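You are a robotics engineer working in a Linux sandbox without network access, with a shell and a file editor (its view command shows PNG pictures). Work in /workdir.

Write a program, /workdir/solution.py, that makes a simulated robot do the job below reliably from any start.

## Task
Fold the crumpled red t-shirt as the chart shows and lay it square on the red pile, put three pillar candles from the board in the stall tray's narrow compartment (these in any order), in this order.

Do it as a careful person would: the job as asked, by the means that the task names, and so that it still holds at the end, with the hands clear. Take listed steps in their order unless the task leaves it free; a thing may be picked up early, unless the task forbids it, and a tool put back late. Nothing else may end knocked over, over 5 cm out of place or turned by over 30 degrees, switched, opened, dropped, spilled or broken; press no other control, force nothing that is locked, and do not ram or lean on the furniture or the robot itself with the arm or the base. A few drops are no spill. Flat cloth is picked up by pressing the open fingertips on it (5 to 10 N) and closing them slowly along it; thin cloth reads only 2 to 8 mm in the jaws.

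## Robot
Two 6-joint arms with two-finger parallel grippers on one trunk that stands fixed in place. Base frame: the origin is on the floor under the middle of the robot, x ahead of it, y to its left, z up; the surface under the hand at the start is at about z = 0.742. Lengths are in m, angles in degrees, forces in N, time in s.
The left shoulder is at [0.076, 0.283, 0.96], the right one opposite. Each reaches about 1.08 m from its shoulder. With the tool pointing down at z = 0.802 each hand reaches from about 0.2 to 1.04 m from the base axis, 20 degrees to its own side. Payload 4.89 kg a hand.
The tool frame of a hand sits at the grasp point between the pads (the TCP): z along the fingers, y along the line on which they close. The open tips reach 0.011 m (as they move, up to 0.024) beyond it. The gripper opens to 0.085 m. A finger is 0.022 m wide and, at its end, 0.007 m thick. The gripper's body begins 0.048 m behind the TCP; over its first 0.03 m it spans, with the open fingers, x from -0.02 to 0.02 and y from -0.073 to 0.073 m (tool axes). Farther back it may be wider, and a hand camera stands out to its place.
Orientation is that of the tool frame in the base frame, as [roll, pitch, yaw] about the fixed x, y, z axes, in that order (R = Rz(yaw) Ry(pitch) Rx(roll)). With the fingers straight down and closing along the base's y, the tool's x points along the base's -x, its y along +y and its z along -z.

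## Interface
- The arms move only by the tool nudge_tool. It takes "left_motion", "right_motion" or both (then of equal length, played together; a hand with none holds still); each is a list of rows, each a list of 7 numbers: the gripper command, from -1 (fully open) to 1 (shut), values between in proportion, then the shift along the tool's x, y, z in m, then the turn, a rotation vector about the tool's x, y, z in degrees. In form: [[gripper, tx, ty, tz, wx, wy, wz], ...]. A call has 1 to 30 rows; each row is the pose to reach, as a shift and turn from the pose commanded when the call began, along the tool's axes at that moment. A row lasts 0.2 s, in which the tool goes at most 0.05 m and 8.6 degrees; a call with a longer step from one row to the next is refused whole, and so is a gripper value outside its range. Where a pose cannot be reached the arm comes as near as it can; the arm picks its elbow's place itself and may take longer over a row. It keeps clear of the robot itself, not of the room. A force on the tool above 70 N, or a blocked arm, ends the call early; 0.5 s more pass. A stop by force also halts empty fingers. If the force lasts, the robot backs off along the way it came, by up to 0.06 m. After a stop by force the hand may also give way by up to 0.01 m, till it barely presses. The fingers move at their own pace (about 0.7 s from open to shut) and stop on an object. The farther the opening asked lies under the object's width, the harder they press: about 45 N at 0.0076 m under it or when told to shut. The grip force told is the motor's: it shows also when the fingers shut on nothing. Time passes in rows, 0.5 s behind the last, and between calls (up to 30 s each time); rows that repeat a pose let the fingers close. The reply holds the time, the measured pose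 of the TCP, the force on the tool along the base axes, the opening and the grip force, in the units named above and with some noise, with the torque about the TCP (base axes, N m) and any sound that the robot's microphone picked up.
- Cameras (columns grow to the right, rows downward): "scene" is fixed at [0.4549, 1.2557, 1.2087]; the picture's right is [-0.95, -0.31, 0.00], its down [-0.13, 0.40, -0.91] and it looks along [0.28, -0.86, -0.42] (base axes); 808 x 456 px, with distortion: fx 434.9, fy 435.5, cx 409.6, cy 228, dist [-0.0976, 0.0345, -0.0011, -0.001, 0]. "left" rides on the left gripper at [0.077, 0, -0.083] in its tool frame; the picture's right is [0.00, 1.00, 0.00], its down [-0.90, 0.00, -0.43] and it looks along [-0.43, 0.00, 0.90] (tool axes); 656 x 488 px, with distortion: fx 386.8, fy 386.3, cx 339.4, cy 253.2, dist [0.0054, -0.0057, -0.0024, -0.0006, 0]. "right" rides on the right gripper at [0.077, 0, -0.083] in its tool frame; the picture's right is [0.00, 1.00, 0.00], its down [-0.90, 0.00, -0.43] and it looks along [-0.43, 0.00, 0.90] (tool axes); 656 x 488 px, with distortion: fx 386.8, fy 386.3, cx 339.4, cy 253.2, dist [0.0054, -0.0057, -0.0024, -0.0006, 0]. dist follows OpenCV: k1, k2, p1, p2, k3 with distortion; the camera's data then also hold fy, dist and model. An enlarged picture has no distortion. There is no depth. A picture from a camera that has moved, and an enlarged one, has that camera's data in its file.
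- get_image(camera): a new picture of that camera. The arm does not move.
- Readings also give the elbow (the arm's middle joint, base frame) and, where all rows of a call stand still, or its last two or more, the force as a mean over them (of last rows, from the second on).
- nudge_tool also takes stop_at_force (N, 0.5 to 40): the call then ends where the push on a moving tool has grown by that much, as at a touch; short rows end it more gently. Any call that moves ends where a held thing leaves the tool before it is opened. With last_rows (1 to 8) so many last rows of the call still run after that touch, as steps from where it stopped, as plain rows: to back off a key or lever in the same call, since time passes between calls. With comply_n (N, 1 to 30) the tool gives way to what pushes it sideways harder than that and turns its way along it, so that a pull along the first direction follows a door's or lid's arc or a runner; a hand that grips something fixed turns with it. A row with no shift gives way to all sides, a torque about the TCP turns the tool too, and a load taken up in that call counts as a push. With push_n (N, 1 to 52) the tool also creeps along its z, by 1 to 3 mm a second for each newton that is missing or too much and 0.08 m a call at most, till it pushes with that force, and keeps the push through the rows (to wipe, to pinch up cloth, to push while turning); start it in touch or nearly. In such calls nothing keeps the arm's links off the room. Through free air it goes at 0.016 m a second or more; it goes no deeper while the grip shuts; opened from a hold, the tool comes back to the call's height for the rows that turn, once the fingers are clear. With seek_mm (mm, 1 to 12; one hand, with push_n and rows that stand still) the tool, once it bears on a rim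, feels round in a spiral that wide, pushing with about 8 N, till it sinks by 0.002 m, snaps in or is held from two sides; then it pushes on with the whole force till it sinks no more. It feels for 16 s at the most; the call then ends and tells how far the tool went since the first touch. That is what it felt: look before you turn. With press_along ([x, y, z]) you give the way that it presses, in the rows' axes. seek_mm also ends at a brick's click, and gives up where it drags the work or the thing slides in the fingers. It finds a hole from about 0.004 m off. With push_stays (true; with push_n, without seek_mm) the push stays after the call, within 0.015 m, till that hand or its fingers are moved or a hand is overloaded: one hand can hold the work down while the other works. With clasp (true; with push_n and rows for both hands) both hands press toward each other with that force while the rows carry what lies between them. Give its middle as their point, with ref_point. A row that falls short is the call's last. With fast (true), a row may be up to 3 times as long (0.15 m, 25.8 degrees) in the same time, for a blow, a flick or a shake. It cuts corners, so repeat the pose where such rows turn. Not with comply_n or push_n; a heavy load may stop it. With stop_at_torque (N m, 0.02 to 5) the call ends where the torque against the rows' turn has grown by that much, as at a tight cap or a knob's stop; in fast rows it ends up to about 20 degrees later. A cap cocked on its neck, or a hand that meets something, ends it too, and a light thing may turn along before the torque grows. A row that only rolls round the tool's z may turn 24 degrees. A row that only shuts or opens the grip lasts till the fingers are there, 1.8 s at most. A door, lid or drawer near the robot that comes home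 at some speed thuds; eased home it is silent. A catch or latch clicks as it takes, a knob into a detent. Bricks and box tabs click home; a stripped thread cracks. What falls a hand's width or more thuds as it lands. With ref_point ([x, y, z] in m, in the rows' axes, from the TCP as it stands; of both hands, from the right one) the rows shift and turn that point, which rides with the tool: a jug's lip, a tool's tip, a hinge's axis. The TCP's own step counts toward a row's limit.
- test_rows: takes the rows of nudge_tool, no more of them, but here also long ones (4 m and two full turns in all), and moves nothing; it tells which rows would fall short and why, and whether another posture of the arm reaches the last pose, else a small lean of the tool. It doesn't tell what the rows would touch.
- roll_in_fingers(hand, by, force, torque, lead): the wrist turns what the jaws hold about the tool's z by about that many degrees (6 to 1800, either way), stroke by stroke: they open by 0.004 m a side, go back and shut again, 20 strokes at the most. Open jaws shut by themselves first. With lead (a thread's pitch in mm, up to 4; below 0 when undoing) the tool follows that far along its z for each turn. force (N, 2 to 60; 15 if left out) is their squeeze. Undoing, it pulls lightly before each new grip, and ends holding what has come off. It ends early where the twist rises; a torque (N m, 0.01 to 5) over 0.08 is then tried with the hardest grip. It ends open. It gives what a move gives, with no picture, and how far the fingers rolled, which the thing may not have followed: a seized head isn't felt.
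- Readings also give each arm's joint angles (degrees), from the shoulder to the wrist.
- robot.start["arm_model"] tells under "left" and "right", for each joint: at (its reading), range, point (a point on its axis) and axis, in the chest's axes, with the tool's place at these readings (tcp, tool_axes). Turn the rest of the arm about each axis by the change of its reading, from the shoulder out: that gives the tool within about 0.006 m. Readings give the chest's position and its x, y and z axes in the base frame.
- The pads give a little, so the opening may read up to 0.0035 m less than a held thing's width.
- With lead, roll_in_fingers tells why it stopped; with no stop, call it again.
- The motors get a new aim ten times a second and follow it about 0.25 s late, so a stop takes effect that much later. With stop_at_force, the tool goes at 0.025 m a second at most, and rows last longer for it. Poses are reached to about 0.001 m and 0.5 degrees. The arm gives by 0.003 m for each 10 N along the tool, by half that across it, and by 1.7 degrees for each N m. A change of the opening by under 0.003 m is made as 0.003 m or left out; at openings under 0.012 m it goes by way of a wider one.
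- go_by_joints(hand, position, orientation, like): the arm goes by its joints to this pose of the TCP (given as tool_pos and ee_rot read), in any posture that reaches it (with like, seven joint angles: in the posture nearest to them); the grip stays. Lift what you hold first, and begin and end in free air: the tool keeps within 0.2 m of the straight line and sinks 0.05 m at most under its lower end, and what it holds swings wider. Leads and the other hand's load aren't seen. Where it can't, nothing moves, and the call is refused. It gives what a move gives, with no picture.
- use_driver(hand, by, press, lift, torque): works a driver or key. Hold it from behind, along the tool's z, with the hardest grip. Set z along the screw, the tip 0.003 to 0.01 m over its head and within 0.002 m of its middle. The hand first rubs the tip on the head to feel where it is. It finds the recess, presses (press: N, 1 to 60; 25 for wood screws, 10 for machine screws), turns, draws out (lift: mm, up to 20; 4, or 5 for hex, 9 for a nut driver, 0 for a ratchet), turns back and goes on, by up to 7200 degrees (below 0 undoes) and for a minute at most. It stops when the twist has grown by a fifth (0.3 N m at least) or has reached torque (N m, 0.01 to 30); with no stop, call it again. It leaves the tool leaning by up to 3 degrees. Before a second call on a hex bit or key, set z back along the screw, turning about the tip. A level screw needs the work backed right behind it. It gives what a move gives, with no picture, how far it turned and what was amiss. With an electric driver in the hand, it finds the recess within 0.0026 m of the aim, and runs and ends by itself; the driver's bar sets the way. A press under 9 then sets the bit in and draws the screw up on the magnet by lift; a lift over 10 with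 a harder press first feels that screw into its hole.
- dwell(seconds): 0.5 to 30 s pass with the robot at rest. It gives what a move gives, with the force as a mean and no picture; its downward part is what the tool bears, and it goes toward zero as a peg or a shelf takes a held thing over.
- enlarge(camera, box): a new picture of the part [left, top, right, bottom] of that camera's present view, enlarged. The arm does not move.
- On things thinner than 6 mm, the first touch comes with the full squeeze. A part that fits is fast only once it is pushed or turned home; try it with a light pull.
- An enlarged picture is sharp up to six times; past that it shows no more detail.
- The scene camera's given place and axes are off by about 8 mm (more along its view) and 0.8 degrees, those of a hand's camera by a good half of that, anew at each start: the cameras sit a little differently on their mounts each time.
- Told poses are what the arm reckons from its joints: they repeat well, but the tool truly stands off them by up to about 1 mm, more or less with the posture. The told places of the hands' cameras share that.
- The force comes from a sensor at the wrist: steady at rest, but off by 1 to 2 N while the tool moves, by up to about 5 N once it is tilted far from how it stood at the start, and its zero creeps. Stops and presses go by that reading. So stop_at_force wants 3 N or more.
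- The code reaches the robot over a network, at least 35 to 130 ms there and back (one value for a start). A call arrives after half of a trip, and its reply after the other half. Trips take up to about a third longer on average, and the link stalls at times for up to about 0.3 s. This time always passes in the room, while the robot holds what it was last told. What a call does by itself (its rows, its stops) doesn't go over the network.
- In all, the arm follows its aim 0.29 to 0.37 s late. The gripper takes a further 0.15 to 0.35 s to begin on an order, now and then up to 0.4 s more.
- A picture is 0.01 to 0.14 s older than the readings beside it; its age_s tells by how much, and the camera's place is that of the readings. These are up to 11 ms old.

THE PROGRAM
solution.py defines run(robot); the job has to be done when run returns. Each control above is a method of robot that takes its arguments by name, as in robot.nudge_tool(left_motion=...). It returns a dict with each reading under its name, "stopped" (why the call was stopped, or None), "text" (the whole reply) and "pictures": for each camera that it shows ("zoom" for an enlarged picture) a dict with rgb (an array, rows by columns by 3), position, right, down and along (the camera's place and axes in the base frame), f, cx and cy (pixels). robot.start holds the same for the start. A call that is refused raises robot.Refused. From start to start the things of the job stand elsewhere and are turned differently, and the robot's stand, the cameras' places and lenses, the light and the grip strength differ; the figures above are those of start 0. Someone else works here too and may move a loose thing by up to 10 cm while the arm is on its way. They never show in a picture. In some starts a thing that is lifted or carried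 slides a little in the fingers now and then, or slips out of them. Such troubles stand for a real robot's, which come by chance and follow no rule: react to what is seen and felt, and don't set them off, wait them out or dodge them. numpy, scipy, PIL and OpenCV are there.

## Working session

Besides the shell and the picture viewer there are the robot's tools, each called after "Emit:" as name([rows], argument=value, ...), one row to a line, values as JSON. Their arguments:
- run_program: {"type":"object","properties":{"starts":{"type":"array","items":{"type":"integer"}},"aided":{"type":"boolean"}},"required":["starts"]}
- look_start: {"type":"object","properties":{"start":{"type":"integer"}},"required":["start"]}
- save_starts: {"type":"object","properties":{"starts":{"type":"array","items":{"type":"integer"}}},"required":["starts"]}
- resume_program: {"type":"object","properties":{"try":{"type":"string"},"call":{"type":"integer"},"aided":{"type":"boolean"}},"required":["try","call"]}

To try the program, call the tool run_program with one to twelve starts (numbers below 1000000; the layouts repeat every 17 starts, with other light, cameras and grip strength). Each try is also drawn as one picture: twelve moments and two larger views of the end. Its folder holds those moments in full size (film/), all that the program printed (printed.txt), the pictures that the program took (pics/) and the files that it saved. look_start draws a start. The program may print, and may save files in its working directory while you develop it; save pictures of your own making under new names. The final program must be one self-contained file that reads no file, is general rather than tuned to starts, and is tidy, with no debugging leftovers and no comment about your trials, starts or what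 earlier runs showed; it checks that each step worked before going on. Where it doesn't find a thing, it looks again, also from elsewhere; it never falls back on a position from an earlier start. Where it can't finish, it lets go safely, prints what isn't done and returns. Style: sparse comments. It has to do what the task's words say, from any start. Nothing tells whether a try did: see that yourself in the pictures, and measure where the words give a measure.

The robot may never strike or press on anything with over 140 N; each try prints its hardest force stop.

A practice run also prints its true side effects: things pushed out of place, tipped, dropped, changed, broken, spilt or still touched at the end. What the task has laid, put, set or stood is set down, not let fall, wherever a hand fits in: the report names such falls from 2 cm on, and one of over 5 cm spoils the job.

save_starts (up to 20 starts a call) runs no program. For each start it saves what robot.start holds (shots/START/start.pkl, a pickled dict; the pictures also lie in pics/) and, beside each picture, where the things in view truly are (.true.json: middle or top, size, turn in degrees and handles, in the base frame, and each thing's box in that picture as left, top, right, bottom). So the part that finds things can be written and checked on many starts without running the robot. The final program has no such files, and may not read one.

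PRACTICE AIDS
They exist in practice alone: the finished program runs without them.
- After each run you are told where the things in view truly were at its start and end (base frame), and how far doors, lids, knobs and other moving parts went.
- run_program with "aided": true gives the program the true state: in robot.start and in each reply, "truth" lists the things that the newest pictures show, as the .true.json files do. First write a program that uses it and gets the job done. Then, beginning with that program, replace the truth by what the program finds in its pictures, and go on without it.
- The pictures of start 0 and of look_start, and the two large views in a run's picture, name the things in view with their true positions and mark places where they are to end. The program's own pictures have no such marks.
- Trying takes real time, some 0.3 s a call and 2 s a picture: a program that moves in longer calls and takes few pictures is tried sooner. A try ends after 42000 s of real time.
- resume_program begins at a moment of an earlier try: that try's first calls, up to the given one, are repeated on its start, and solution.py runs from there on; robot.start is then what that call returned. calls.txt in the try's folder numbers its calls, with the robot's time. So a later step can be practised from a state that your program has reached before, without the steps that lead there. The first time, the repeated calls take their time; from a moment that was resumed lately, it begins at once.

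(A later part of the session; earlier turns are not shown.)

View /tmp/h0.png

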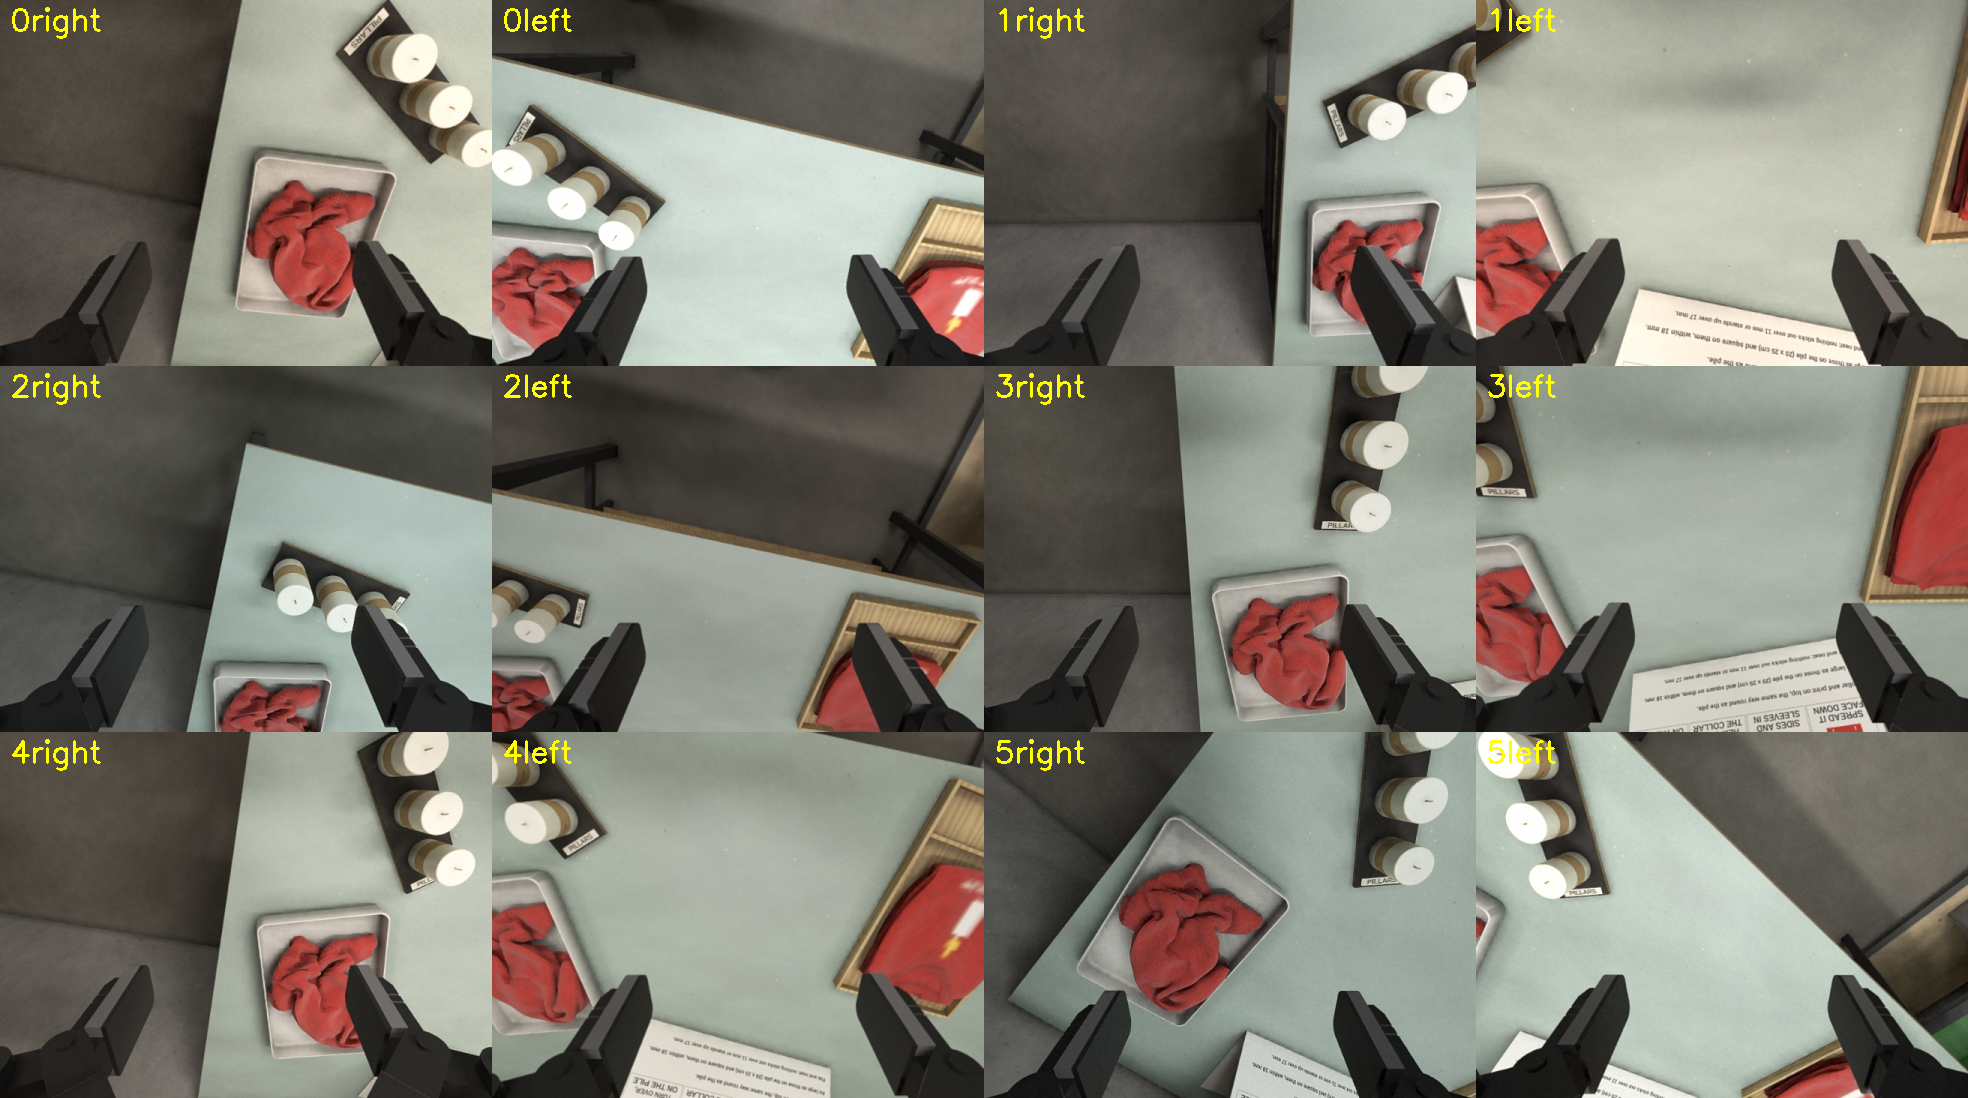

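```bash
cd /workdir && python3 -c "
import json,pickle,numpy as np
np.set_printoptions(precision=3,suppress=True,linewidth=200)
for i in range(17):
    th={}
    c=[]
    for cam in ['scene','left','right']:
        for t in json.load(open(f'shots/{i}/pics/000_{cam}.true.json'))['things']:
            if t['name']=='pillar candle':
                if t['centre'] not in c: c.append(t['centre'])
            th[t['name']]=t
    d=pickle.load(open(f'shots/{i}/start.pkl','rb'))
    print('---',i, d['left_tool_pos'],d['right_tool_pos'],d['pictures']['scene']['position'])
    s=th['red t-shirt']
    o=np.array(s['own_corners']+[s['neck']])
    print(' shirt',s['centre'],np.linalg.norm(o-o[0],axis=1)[1:], s['lies_open'])
    k=th.get('stall tray\'s narrow compartment'); print(' comp',k and (k['top'],k['size'],k['yaw']),' board',th['board']['centre'],th['board']['yaw'],len(c))
    for n in th:
        if n not in ('red t-shirt','board','pillar candle','stall tray\'s narrow compartment'): print('  ',{a:b for a,b in th[n].items() if a not in('box','tilt')})
" | cut -c1-420
python3 -c "
import cv2,numpy as np
a=cv2.imread('shots/15/pics/000_scene.png')[80:320,470:720]
a=cv2.resize(a,None,fx=3,fy=3,interpolation=cv2.INTER_CUBIC)
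b=cv2.imread('shots/3/pics/000_left.png')[340:,180:580][::-1,::-1]
b=cv2.resize(b,(750,278),interpolation=cv2.INTER_CUBIC)
cv2.imwrite('/tmp/a.png',np.vstack([a,b]))
"
```

```text
--- 0 [0.5013, 0.3363, 1.0665] [0.6086, -0.1139, 1.0699] [0.455 1.256 1.209]
 shirt [0.846, -0.015, 0.769] [0.173 0.151 0.069 0.154] 0.19
 comp ([0.689, 0.737, 0.748], [0.232, 0.064], -102.0)  board [0.583, 0.101, 0.747] -43.0 3
   {'name': 'plastic tray', 'centre': [0.825, -0.025, 0.76], 'size': [0.205, 0.3, 0.036], 'yaw': -98.0, 'foot_top_z': [0.742, 0.778]}
--- 1 [0.646, 0.0282, 1.003] [0.5921, -0.5341, 1.0957] [0.626 1.009 1.195]
 shirt [0.905, -0.288, 0.759] [0.173 0.15  0.068 0.153] 0.19
 comp ([0.476, 0.395, 0.738], [0.232, 0.064], -85.0)  board [0.566, -0.3, 0.737] 27.0 3
   {'name': 'folded red t-shirt', 'centre': [0.65, 0.409, 0.769], 'size': [0.215, 0.244, 0.021], 'yaw': -85.0, 'foot_top_z': [0.759, 0.78]}
   {'name': 'folding chart', 'centre': [1.059, 0.063, 0.865], 'size': [0.42, 0.193, 0.265], 'yaw': -105.0, 'foot_top_z': [0.732, 0.998]}
--- 2 [0.4697, -0.0654, 1.0987] [0.5074, -0.5986, 1.0376] [0.664 0.792 1.174]
 shirt [1.002, -0.556, 0.76] [0.173 0.151 0.068 0.153] 0.19
 comp ([0.738, 0.235, 0.74], [0.232, 0.064], -102.0)  board [0.674, -0.469, 0.738] 157.0 3
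--- 3 [0.5464, 0.124, 1.0697] [0.5078, -0.3459, 1.0604] [ 0.071 -0.682  1.214]
 shirt [0.814, -0.25, 0.769] [0.173 0.15  0.068 0.154] 0.19
 comp ([0.419, 0.458, 0.748], [0.232, 0.064], -89.0)  board [0.468, -0.192, 0.746] 88.0 3
   {'name': 'plastic tray', 'centre': [0.796, -0.266, 0.76], 'size': [0.205, 0.3, 0.036], 'yaw': -82.0, 'foot_top_z': [0.742, 0.778]}
   {'name': 'folded red t-shirt', 'centre': [0.594, 0.46, 0.779], 'size': [0.215, 0.244, 0.021], 'yaw': -89.0, 'foot_top_z': [0.769, 0.789]}
--- 4 [0.5492, 0.1091, 1.1087] [0.4994, -0.4034, 1.0912] [-0.03  -0.625  1.289]
 shirt [0.774, -0.27, 0.772] [0.172 0.15  0.068 0.153] 0.19
 comp ([0.548, 0.491, 0.752], [0.232, 0.064], -109.0)  board [0.463, -0.184, 0.75] 118.0 3
   {'name': 'plastic tray', 'centre': [0.756, -0.285, 0.764], 'size': [0.205, 0.3, 0.036], 'yaw': -84.0, 'foot_top_z': [0.746, 0.782]}
--- 5 [0.5351, 0.1643, 1.0958] [0.568, -0.282, 1.0753] [0.595 1.065 1.326]
 shirt [0.721, -0.372, 0.762] [0.173 0.15  0.069 0.153] 0.19
 comp ([0.994, 0.524, 0.742], [0.232, 0.064], -141.0)  board [0.511, -0.076, 0.74] 95.0 3
   {'name': 'plastic tray', 'centre': [0.697, -0.371, 0.754], 'size': [0.205, 0.3, 0.036], 'yaw': -127.0, 'foot_top_z': [0.736, 0.772]}
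--- 6 [0.6573, 0.167, 1.0105] [0.4711, -0.4132, 1.0624] [0.935 1.01  1.216]
 shirt [0.732, -0.354, 0.759] [0.173 0.151 0.068 0.154] 0.19
 comp ([0.804, 0.469, 0.738], [0.232, 0.064], -130.0)  board [0.439, -0.19, 0.737] -116.0 3
   {'name': 'plastic tray', 'centre': [0.709, -0.356, 0.75], 'size': [0.205, 0.3, 0.036], 'yaw': -119.0, 'foot_top_z': [0.732, 0.768]}
   {'name': 'folded red t-shirt', 'centre': [0.939, 0.347, 0.749], 'size': [0.215, 0.244, 0.021], 'yaw': -131.0, 'foot_top_z': [0.737, 0.761]}
   {'name': 'stall tray', 'centre': [0.914, 0.376, 0.743], 'size': [0.244, 0.364, 0.022], 'yaw': -130.0, 'foot_top_z': [0.732, 0.754]}
--- 7 [0.56, 0.0241, 1.0947] [0.4946, -0.4321, 1.1012] [ 0.463 -0.897  1.152]
 shirt [0.88, -0.308, 0.766] [0.172 0.15  0.068 0.152] 0.19
 comp ([0.376, 0.299, 0.745], [0.232, 0.064], -81.0)  board [0.518, -0.288, 0.744] 42.0 3
   {'name': 'folded red t-shirt', 'centre': [0.549, 0.326, 0.776], 'size': [0.215, 0.244, 0.021], 'yaw': -80.0, 'foot_top_z': [0.766, 0.787]}
--- 8 [0.5317, 0.4776, 1.0219] [0.5602, 0.0023, 1.0659] [ 0.213 -0.466  1.214]
 shirt [0.823, 0.08, 0.76] [0.173 0.151 0.068 0.153] 0.19
 comp ([0.473, 0.814, 0.739], [0.232, 0.064], -98.0)  board [0.508, 0.08, 0.738] -56.0 3
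   {'name': 'plastic tray', 'centre': [0.803, 0.068, 0.751], 'size': [0.205, 0.3, 0.036], 'yaw': -93.0, 'foot_top_z': [0.733, 0.769]}
   {'name': 'folded red t-shirt', 'centre': [0.653, 0.787, 0.75], 'size': [0.215, 0.244, 0.021], 'yaw': -98.0, 'foot_top_z': [0.738, 0.762]}
   {'name': 'stall tray', 'centre': [0.616, 0.795, 0.744], 'size': [0.244, 0.364, 0.022], 'yaw': -98.0, 'foot_top_z': [0.733, 0.755]}
--- 9 [0.5557, -0.0747, 1.056] [0.4045, -0.5211, 1.0317] [ 0.26  -1.022  1.069]
 shirt [0.926, -0.652, 0.758] [0.173 0.151 0.069 0.154] 0.19
 comp ([0.705, 0.175, 0.737], [0.232, 0.064], -100.0)  board [0.562, -0.466, 0.736] -170.0 3
--- 10 [0.5588, 0.048, 1.088] [0.5611, -0.3937, 1.004] [0.618 1.072 1.239]
 shirt [0.746, -0.428, 0.773] [0.173 0.15  0.067 0.153] 0.19
 comp ([0.831, 0.452, 0.752], [0.232, 0.064], -139.0)  board [0.483, -0.197, 0.751] 119.0 3
   {'name': 'plastic tray', 'centre': [0.723, -0.427, 0.764], 'size': [0.205, 0.3, 0.036], 'yaw': -125.0, 'foot_top_z': [0.746, 0.782]}
--- 11 [0.5571, 0.061, 1.0872] [0.6018, -0.5108, 1.0328] [0.043 0.84  1.133]
 shirt [0.723, -0.339, 0.775] [0.173 0.15  0.069 0.153] 0.19
 comp ([0.558, 0.431, 0.755], [0.232, 0.064], -99.0)  board [0.432, -0.215, 0.753] 6.0 3
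   {'name': 'plastic tray', 'centre': [0.7, -0.344, 0.767], 'size': [0.205, 0.3, 0.036], 'yaw': -111.0, 'foot_top_z': [0.749, 0.785]}
--- 12 [0.56, 0.0307, 1.0165] [0.4549, -0.459, 1.0169] [0.042 0.966 1.157]
 shirt [0.735, -0.347, 0.776] [0.173 0.15  0.069 0.153] 0.19
 comp ([0.468, 0.497, 0.756], [0.232, 0.064], -106.0)  board [0.375, -0.235, 0.754] 76.0 3
   {'name': 'plastic tray', 'centre': [0.713, -0.355, 0.768], 'size': [0.205, 0.3, 0.036], 'yaw': -101.0, 'foot_top_z': [0.75, 0.786]}
   {'name': 'folding chart', 'centre': [0.96, 0.063, 0.882], 'size': [0.42, 0.193, 0.265], 'yaw': -98.0, 'foot_top_z': [0.75, 1.015]}
--- 13 [0.5524, 0.0961, 1.0316] [0.5378, -0.3871, 1.0095] [ 0.021 -0.703  1.205]
 shirt [0.799, -0.321, 0.776] [0.173 0.15  0.068 0.153] 0.19
 comp ([0.41, 0.364, 0.755], [0.232, 0.064], -70.0)  board [0.51, -0.256, 0.754] 178.0 3
   {'name': 'plastic tray', 'centre': [0.78, -0.335, 0.767], 'size': [0.205, 0.3, 0.036], 'yaw': -88.0, 'foot_top_z': [0.749, 0.785]}
   {'name': 'folded red t-shirt', 'centre': [0.582, 0.432, 0.765], 'size': [0.215, 0.244, 0.021], 'yaw': -70.0, 'foot_top_z': [0.754, 0.777]}
   {'name': 'stall tray', 'centre': [0.545, 0.414, 0.76], 'size': [0.244, 0.364, 0.022], 'yaw': -70.0, 'foot_top_z': [0.749, 0.771]}
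--- 14 [0.5604, 0.0164, 1.089] [0.4487, -0.3933, 1.0875] [0.378 0.803 1.208]
 shirt [1.114, -0.529, 0.758] [0.173 0.15  0.068 0.153] 0.19Traceback (most recent call last):
  File "<string>", line 17, in <module>
    k=th.get('stall tray\'s narrow compartment'); print(' comp',k and (k['top'],k['size'],k['yaw']),' board',th['board']['centre'],th['board']['yaw'],len(c))
                                                                                                             ~~^^^^^^^^^
KeyError: 'board'
```

View /tmp/a.png

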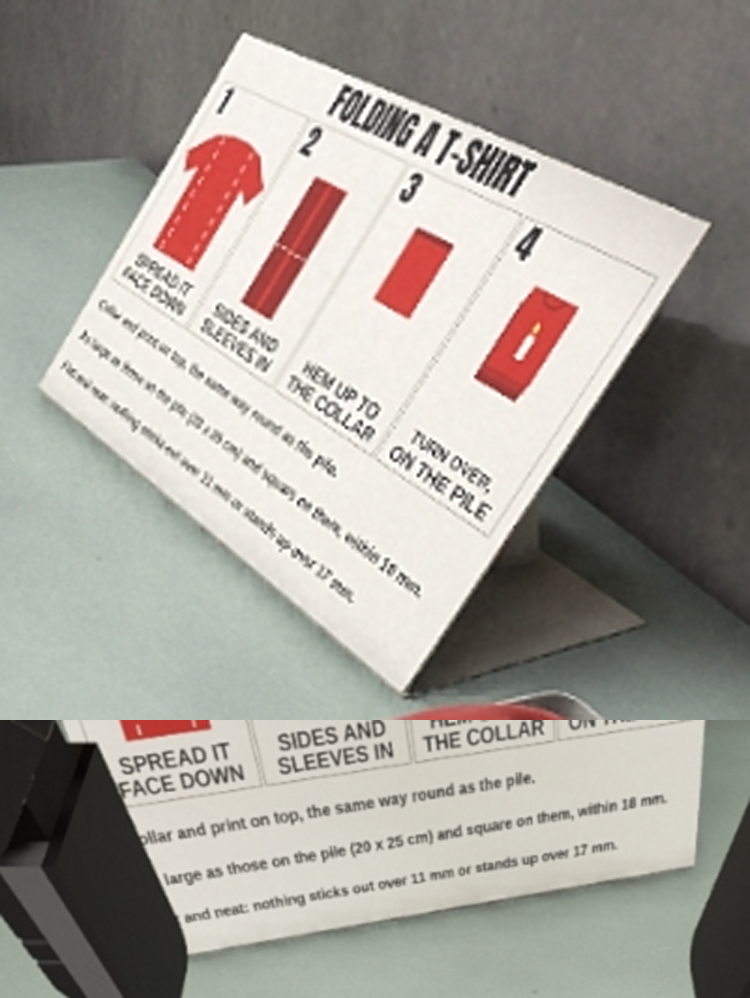

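```bash
cd /workdir && cat > solution.py <<'EOF'
import time, os, pickle
import numpy as np
from scipy.spatial.transform import Rotation as Rot

def run(robot):
    print(os.getcwd(), os.listdir('.'))
    st = robot.start
    print(st.get('truth'))
    t0 = time.time()
    rows = [[-1, 0, 0, -0.04 * (i + 1), 0, 4.0*(i+1), 0] for i in range(6)]
    r = robot.nudge_tool(left_motion=rows, right_motion=rows)
    print(time.time() - t0, r['text'], list(r), list(r['pictures']))
    for c in ('left', 'right', 'scene'):
        t0 = time.time()
        r = robot.get_image(camera=c)
        print(time.time() - t0, r['text'], list(r), list(r['pictures']), r.get('truth'))
    t0 = time.time()
    r = robot.enlarge(camera='scene', box=[130, 90, 340, 260])
    print(time.time() - t0, r['text'], {k:(v if k!='rgb' else v.shape) for k,v in r['pictures']['zoom'].items()})
    r = robot.enlarge(camera='scene', box=[170, 230, 430, 400])
    t0 = time.time()
    r = robot.dwell(seconds=3)
    print(time.time() - t0, r['text'])
    t0 = time.time()
    r = robot.test_rows(left_motion=[[-1,-0.3,0,0,0,0,0],[-1,-0.9,0,0,0,0,0]])
    print(time.time() - t0, r)
EOF
```

```text
(no output)
```

Emit:
run_program(starts=[0], aided=true)

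```text
start 0: the program ran to its end; ended at 6 s after 8 calls; force stops 0; side effects: none; picture: runs/002_start0/film.png
truly, at the start (base frame, m): red t-shirt middle [0.846, -0.015, 0.769], its own corners (two of the hem, then the upper outer ends) [[0.81, -0.088, 0.747], [0.754, 0.076, 0.748], [0.88, 0.046, 0.747], [0.856, -0.037, 0.747]], the middle of its top edge [0.882, 0.048, 0.748], 19% lying open; pillar candle middle [0.541, 0.056, 0.789], turned -43.0 degrees; stall tray's narrow compartment top [0.689, 0.737, 0.748], turned -102.0 degrees; pillar candle middle [0.59, 0.109, 0.789], turned -43.0 degrees; pillar candle middle [0.639, 0.161, 0.789], turned -43.0 degrees; board middle [0.583, 0.101, 0.747], turned -43.0 degrees; plastic tray middle [0.825, -0.025, 0.76], turned -98.0 degrees
truly, at the end (base frame, m): red t-shirt middle [0.846, -0.015, 0.769], its own corners (two of the hem, then the upper outer ends) [[0.81, -0.088, 0.747], [0.754, 0.076, 0.748], [0.88, 0.046, 0.747], [0.856, -0.037, 0.747]], the middle of its top edge [0.882, 0.048, 0.748], 19% lying open; pillar candle middle [0.541, 0.056, 0.789], turned -43.0 degrees; stall tray's narrow compartment top [0.689, 0.737, 0.748], turned -102.0 degrees; pillar candle middle [0.59, 0.109, 0.789], turned -43.0 degrees; pillar candle middle [0.639, 0.161, 0.789], turned -43.0 degrees
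'yaw': -43.0, 'tilt': 0, 'foot_top_z': [0.751, 0.826]}]
0.4309849739074707 2.57 times; it has an f, cx and cy of its own {'position': array([0.4549, 1.2557, 1.2087]), 'right': array([-0.9516, -0.3074,  0.    ]), 'down': array([-0.1287,  0.3984, -0.9081]), 'along': array([ 0.2791, -0.8642, -0.4187]), 'f': 1119.2, 'cx': 868.8, 'cy': 369.4, 'age_s': 0.13, 'rgb': (455, 808, 3)}
1.6421098709106445 time: 6.0
left_tool_pos: [0.5012, 0.336, 1.2661]
left_ee_rot: [180.0, -19.8, 180.0]
left_ft_force: [-0.4, 0.6, -0.2]
left_mean force: [-0.53, 0.47, -0.19]
left_wrist_torque: [-0.14, -0.07, 0.04]
left_gripper_width: 0.0852
left_finger_force: 0.1
left_joint angles: [-5.5, 7.4, 0.0, 60.7, 48.4, 91.9, -5.2]
left_elbow: [0.1152, 0.4179, 1.3809]
right_tool_pos: [0.608, -0.1144, 1.2632]
right_ee_rot: [180.0, -19.3, 180.0]
right_ft_force: [-2.2, 1.1, -0.3]
right_mean force: [-2.11, 1.25, -0.35]
right_wrist_torque: [-0.15, -0.3, 0.04]
right_gripper_width: 0.0852
right_finger_force: 0.0
right_joint angles: [14.9, 44.9, 0.0, 3.1, 29.2, 85.1, 14.0]
right_elbow: [0.348, -0.3361, 1.2609]
chest position: [0.0002, -0.0001, 0.9599]
chest axes: [[1.0, 0.0, 0.0], [0.0, 1.0, 0.0], [0.0, 0.0, 1.0]]
0.14707612991333008 {'stopped': None, 'text': 'left hand would fall short: row 1, 2 (row 1: joint 3 at its end (1 is at the shoulder); short by 0.046 m and 0.0 degrees; no clear posture reaches the last pose from here)', 'left hand would fall short': 'row 1, 2 (row 1: joint 3 at its end (1 is at the shoulder); short by 0.046 m and 0.0 degrees; no clear posture reaches the last pose from here)', 'truth': [{'name': 'red t-shirt', 'centre': [0.846, -0.015, 0.769], 'corners': [[0.743, 0.079, 0.749], [0.716, -0.055, 0.759], [0.842, -0.12, 0.747], [0.94, 0.038, 0.759]], 'top_z': 0.805, 'own_corners': [[0.81, -0.088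, 0.747], [0.754, 0.076, 0.748], [0.88, 0.046, 0.747], [0.856, -0.037, 0.747]], 'lies_open': 0.19, 'neck': [0.882, 0.048, 0.748]}, {'name': 'pillar candle', 'centre': [0.541, 0.056, 0.789], 'size': [0.047, 0.047, 0.075], 'yaw': -43.0, 'tilt': 0, 'foot_top_z': [0.751, 0.826]}, {'name': "stall tray's narrow compartment", 'top': [0.689, 0.737, 0.748], 'size': [0.232, 0.064], 'yaw': -102.0}, {'name': 'pillar candle', 'centre': [0.59, 0.109, 0.789], 'size': [0.047, 0.047, 0.075], 'yaw': -43.0, 'tilt': 0, 'foot_top_z': [0.751, 0.826]}, {'name': 'pillar candle', 'centre': [0.639, 0.161, 0.789], 'size': [0.047, 0.047, 0.075], 'yaw': -43.0, 'tilt': 0, 'foot_top_z': [0.751, 0.826]}], 'pictures': {}}
```

```bash
cd /workdir; find runs -type f | head -60; cut -c1-300 runs/002_start0/printed.txt | head -40; cat runs/002_start0/calls.txt | cut -c1-200
```

```text
runs/002_start0/film/01_0s.png
runs/002_start0/film/03_2s.png
runs/002_start0/film/11_6s.png
runs/002_start0/film/07_2s.png
runs/002_start0/film/06_2s.png
runs/002_start0/film/05_2s.png
runs/002_start0/film/02_0s.png
runs/002_start0/film/00_0s.png
runs/002_start0/film/04_2s.png
runs/002_start0/film/10_6s.png
runs/002_start0/film/09_6s.png
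runs/002_start0/film/08_2s.png
runs/002_start0/calls.txt
runs/002_start0/solution.py
runs/002_start0/printed.txt
runs/002_start0/pics/002_left.png
runs/002_start0/pics/000_scene.png
runs/002_start0/pics/005_zoom.png
runs/002_start0/pics/000_left.json
runs/002_start0/pics/003_right.png
runs/002_start0/pics/000_left.png
runs/002_start0/pics/000_scene.json
runs/002_start0/pics/000_right.png
runs/002_start0/pics/002_left.json
runs/002_start0/pics/006_zoom.json
runs/002_start0/pics/006_zoom.png
runs/002_start0/pics/004_scene.json
runs/002_start0/pics/004_scene.png
runs/002_start0/pics/003_right.json
runs/002_start0/pics/005_zoom.json
runs/002_start0/pics/000_right.json
runs/002_start0/film.png
/workdir/runs/002_start0 ['.link', 'solution.py', 'printed.txt', 'pics']
[{'name': 'red t-shirt', 'centre': [0.846, -0.015, 0.769], 'corners': [[0.743, 0.079, 0.749], [0.716, -0.055, 0.759], [0.842, -0.12, 0.747], [0.94, 0.038, 0.759]], 'top_z': 0.805, 'own_corners': [[0.81, -0.088, 0.747], [0.754, 0.076, 0.748], [0.88, 0.046, 0.747], [0.856, -0.037, 0.747]], 'lies_open'
1.0864551067352295 time: 2.0
left_tool_pos: [0.5016, 0.3361, 1.2659]
left_ee_rot: [180.0, -19.8, 180.0]
left_ft_force: [-0.1, 0.2, 0.0]
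left_wrist_torque: [-0.08, -0.04, 0.01]
left_gripper_width: 0.0852
left_finger_force: 0.0
left_joint angles: [-5.5, 7.4, 0.0, 60.7, 48.4, 91.9, -5.2]
left_elbow: [0.1152, 0.4179, 1.3809]
right_tool_pos: [0.6084, -0.1142, 1.2634]
right_ee_rot: [179.9, -19.2, -179.9]
right_ft_force: [-2.2, 1.1, 0.0]
right_wrist_torque: [-0.14, -0.31, 0.04]
right_gripper_width: 0.0852
right_finger_force: 0.0
right_joint angles: [14.9, 45.1, 0.0, 2.6, 29.0, 85.1, 14.0]
right_elbow: [0.349, -0.3361, 1.2599]
right hand out of reach, approached as far as the arm can: row 5 (row 5: joint 3 at its end (1 is at the shoulder); short by 0.007 m and 1.0 degrees)
left joints allow a turn about the tool's z of: [170.0, -180.0]
right joints allow a turn about the tool's z of: [160.0, -190.0]
chest position: [0.0003, -0.0001, 0.9599]
chest axes: [[1.0, 0.0, 0.0], [0.0, 1.0, 0.0], [0.0, 0.0, 1.0]] ['stopped', 'text', 'time', 'left_tool_pos', 'left_ee_rot', 'left_ft_force', 'left_wrist_torque', 'left_gripper_width', 'left_finger_force', 'left_joint angles', 'left_elbow', 'right_tool_pos', 'right_ee_rot', 'right_ft_force', 'right_w
0.5519559383392334 taken ['stopped', 'text', 'taken', 'truth', 'pictures'] ['left'] [{'name': 'red t-shirt', 'centre': [0.846, -0.015, 0.769], 'corners': [[0.743, 0.079, 0.749], [0.716, -0.055, 0.759], [0.842, -0.12, 0.747], [0.94, 0.038, 0.759]], 'top_z': 0.805, 'own_corners': [[0.81, -0.088, 0.747
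0.4867250919342041 taken ['stopped', 'text', 'taken', 'truth', 'pictures'] ['right'] [{'name': 'red t-shirt', 'centre': [0.846, -0.015, 0.769], 'corners': [[0.743, 0.079, 0.749], [0.716, -0.055, 0.759], [0.842, -0.12, 0.747], [0.94, 0.038, 0.759]], 'top_z': 0.805, 'own_corners': [[0.81, -0.088, 0.74
0.4910144805908203 taken ['stopped', 'text', 'taken', 'truth', 'pictures'] ['scene'] [{'name': 'red t-shirt', 'centre': [0.846, -0.015, 0.769], 'corners': [[0.743, 0.079, 0.749], [0.716, -0.055, 0.759], [0.842, -0.12, 0.747], [0.94, 0.038, 0.759]], 'top_z': 0.805, 'own_corners': [[0.81, -0.088, 0.74
0.4309849739074707 2.57 times; it has an f, cx and cy of its own {'position': array([0.4549, 1.2557, 1.2087]), 'right': array([-0.9516, -0.3074,  0.    ]), 'down': array([-0.1287,  0.3984, -0.9081]), 'along': array([ 0.2791, -0.8642, -0.4187]), 'f': 1119.2, 'cx': 868.8, 'cy': 369.4, 'age_s': 0.13, '
1.6421098709106445 time: 6.0
left_tool_pos: [0.5012, 0.336, 1.2661]
left_ee_rot: [180.0, -19.8, 180.0]
left_ft_force: [-0.4, 0.6, -0.2]
left_mean force: [-0.53, 0.47, -0.19]
left_wrist_torque: [-0.14, -0.07, 0.04]
left_gripper_width: 0.0852
left_finger_force: 0.1
left_joint angles: [-5.5, 7.4, 0.0, 60.7, 48.4, 91.9, -5.2]
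left_elbow: [0.1152, 0.4179, 1.3809]
right_tool_pos: [0.608, -0.1144, 1.2632]
right_ee_rot: [180.0, -19.3, 180.0]
1 2.0 s nudge_tool
2 2.0 s get_image
3 2.2 s get_image
4 2.2 s get_image
5 2.4 s enlarge
6 2.5 s enlarge
7 6.0 s dwell
8 6.1 s test_rows
```

View /workdir/runs/002_start0/film.png

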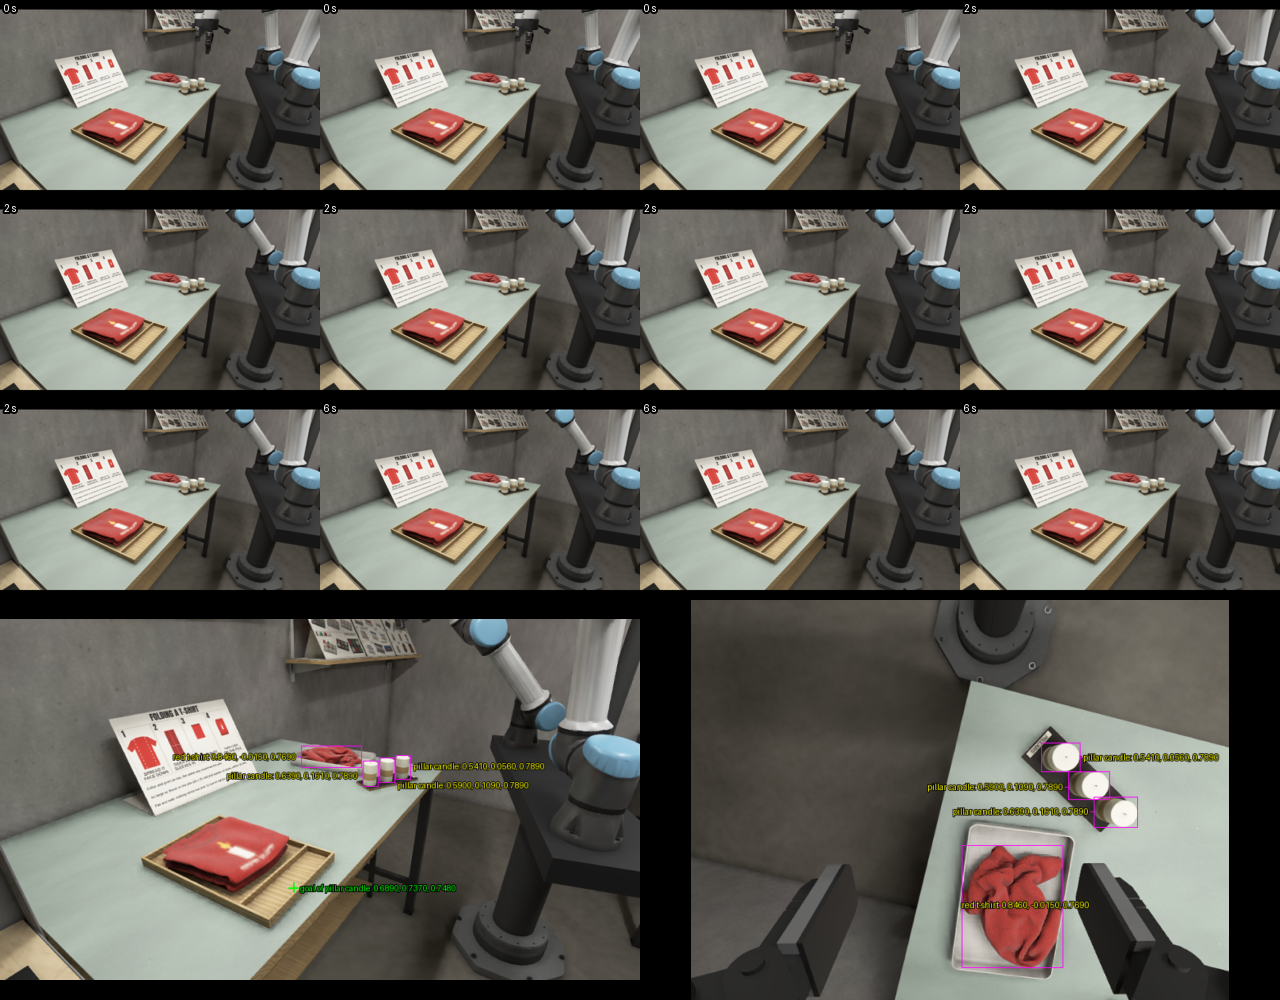

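```bash
mkdir -p /workdir/dev && cd /workdir/dev && cat > geo.py <<'EOF'
import numpy as np, cv2
from scipy.spatial.transform import Rotation as Rot

def project(pic, P):
    P=np.asarray(P,float)
    d=P-pic['position']
    z=d@pic['along']
    zz=np.where(z>1e-3,z,1e-3)
    x=d@pic['right']/zz; y=d@pic['down']/zz
    r2=x*x+y*y
    if 'dist' in pic:
        k1,k2,p1,p2,k3=pic['dist']
        k=1+r2*(k1+r2*(k2+r2*k3))
        x,y=x*k+2*p1*x*y+p2*(r2+2*x*x), y*k+p1*(r2+2*y*y)+2*p2*x*y
    u=np.stack([pic['f']*x+pic['cx'],pic.get('fy',pic['f'])*y+pic['cy']],-1)
    u[(z<=1e-3)|(r2>2.5)]=-1e4
    return u

def ortho(pic,z,x0,x1,y0,y1,res):
    xs=np.arange(x1,x0,-res); ys=np.arange(y1,y0,-res)
    X,Y=np.meshgrid(xs,ys,indexing='ij')
    u=project(pic,np.stack([X,Y,X*0+z],-1)).astype(np.float32)
    return cv2.remap(pic['rgb'],u[...,0],u[...,1],cv2.INTER_LINEAR)
EOF
python3 -c "
import pickle,json
from geo import *
zs=[.742,.732,.734,.742,.746,.736,.732,.739,.733,.731,.746,.749,.75,.749,.731,.74,.74]
ims=[]
for i in range(17):
    d=pickle.load(open(f'../shots/{i}/start.pkl','rb'))
    print(i,[(d['pictures'][c]['model'],d['pictures'][c]['f']) for c in d['pictures']], d['chest position'], d['arm_model']['left']['point'][0])
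    o=ortho(d['pictures']['scene'],zs[i],0,1.6,-1.0,1.2,0.005)[:,:,::-1].copy()
    for s,c in ((1,(255,0,0)),(-1,(0,255,0))):
        p=(int((1.2-.42*s)/.005),int((1.6-.06)/.005))
        cv2.circle(o,p,4,c,-1); cv2.circle(o,p,int(.92/.005),c,1)
    cv2.putText(o,str(i),(5,25),0,.8,(0,255,255),2)
    ims.append(o)
ims+= [o*0]*3
cv2.imwrite('/tmp/a.png',np.vstack([np.hstack(ims[j:j+4]) for j in range(0,20,4)]))
"
```

```text
0 [('radial', 434.9), ('radial', 386.8), ('radial', 386.8)] [0.0002, -0.0001, 0.9599] [0.06, 0.42, 0.0]
1 [('radial', 459.3), ('radial', 386.8), ('radial', 386.8)] [-0.0001, 0.0, 0.96] [0.06, 0.42, 0.0]
2 [('radial', 438.5), ('radial', 386.8), ('radial', 386.8)] [-0.0001, 0.0, 0.9599] [0.06, 0.42, 0.0]
3 [('radial', 544.8), ('radial', 386.8), ('radial', 386.8)] [-0.0, -0.0002, 0.9598] [0.06, 0.42, 0.0]
4 [('radial', 559.6), ('radial', 386.8), ('radial', 386.8)] [0.0001, 0.0, 0.96] [0.06, 0.42, 0.0]
5 [('radial', 449.4), ('radial', 386.8), ('radial', 386.8)] [-0.0001, 0.0001, 0.96] [0.06, 0.42, 0.0]
6 [('radial', 418.0), ('radial', 386.8), ('radial', 386.8)] [0.0001, -0.0002, 0.9599] [0.06, 0.42, 0.0]
7 [('radial', 559.6), ('radial', 386.8), ('radial', 386.8)] [0.0, 0.0001, 0.96] [0.06, 0.42, 0.0]
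8 [('radial', 559.6), ('radial', 386.8), ('radial', 386.8)] [-0.0, -0.0, 0.96] [0.06, 0.42, 0.0]
9 [('radial', 559.6), ('radial', 386.8), ('radial', 386.8)] [0.0, -0.0001, 0.96] [0.06, 0.42, 0.0]
10 [('radial', 452.7), ('radial', 386.8), ('radial', 386.8)] [0.0001, 0.0, 0.96] [0.06, 0.42, 0.0]
11 [('radial', 506.1), ('radial', 386.8), ('radial', 386.8)] [0.0001, -0.0001, 0.9599] [0.06, 0.42, 0.0]
12 [('radial', 485.7), ('radial', 386.8), ('radial', 386.8)] [0.0, 0.0003, 0.96] [0.06, 0.42, 0.0]
13 [('radial', 559.6), ('radial', 386.8), ('radial', 386.8)] [0.0001, 0.0002, 0.9597] [0.06, 0.42, 0.0]
14 [('radial', 446.3), ('radial', 386.8), ('radial', 386.8)] [0.0002, 0.0001, 0.9601] [0.06, 0.42, 0.0]
15 [('radial', 543.8), ('radial', 386.8), ('radial', 386.8)] [0.0, -0.0002, 0.9602] [0.06, 0.42, 0.0]
16 [('radial', 559.6), ('radial', 386.8), ('radial', 386.8)] [0.0001, 0.0001, 0.9599] [0.06, 0.42, 0.0]
```

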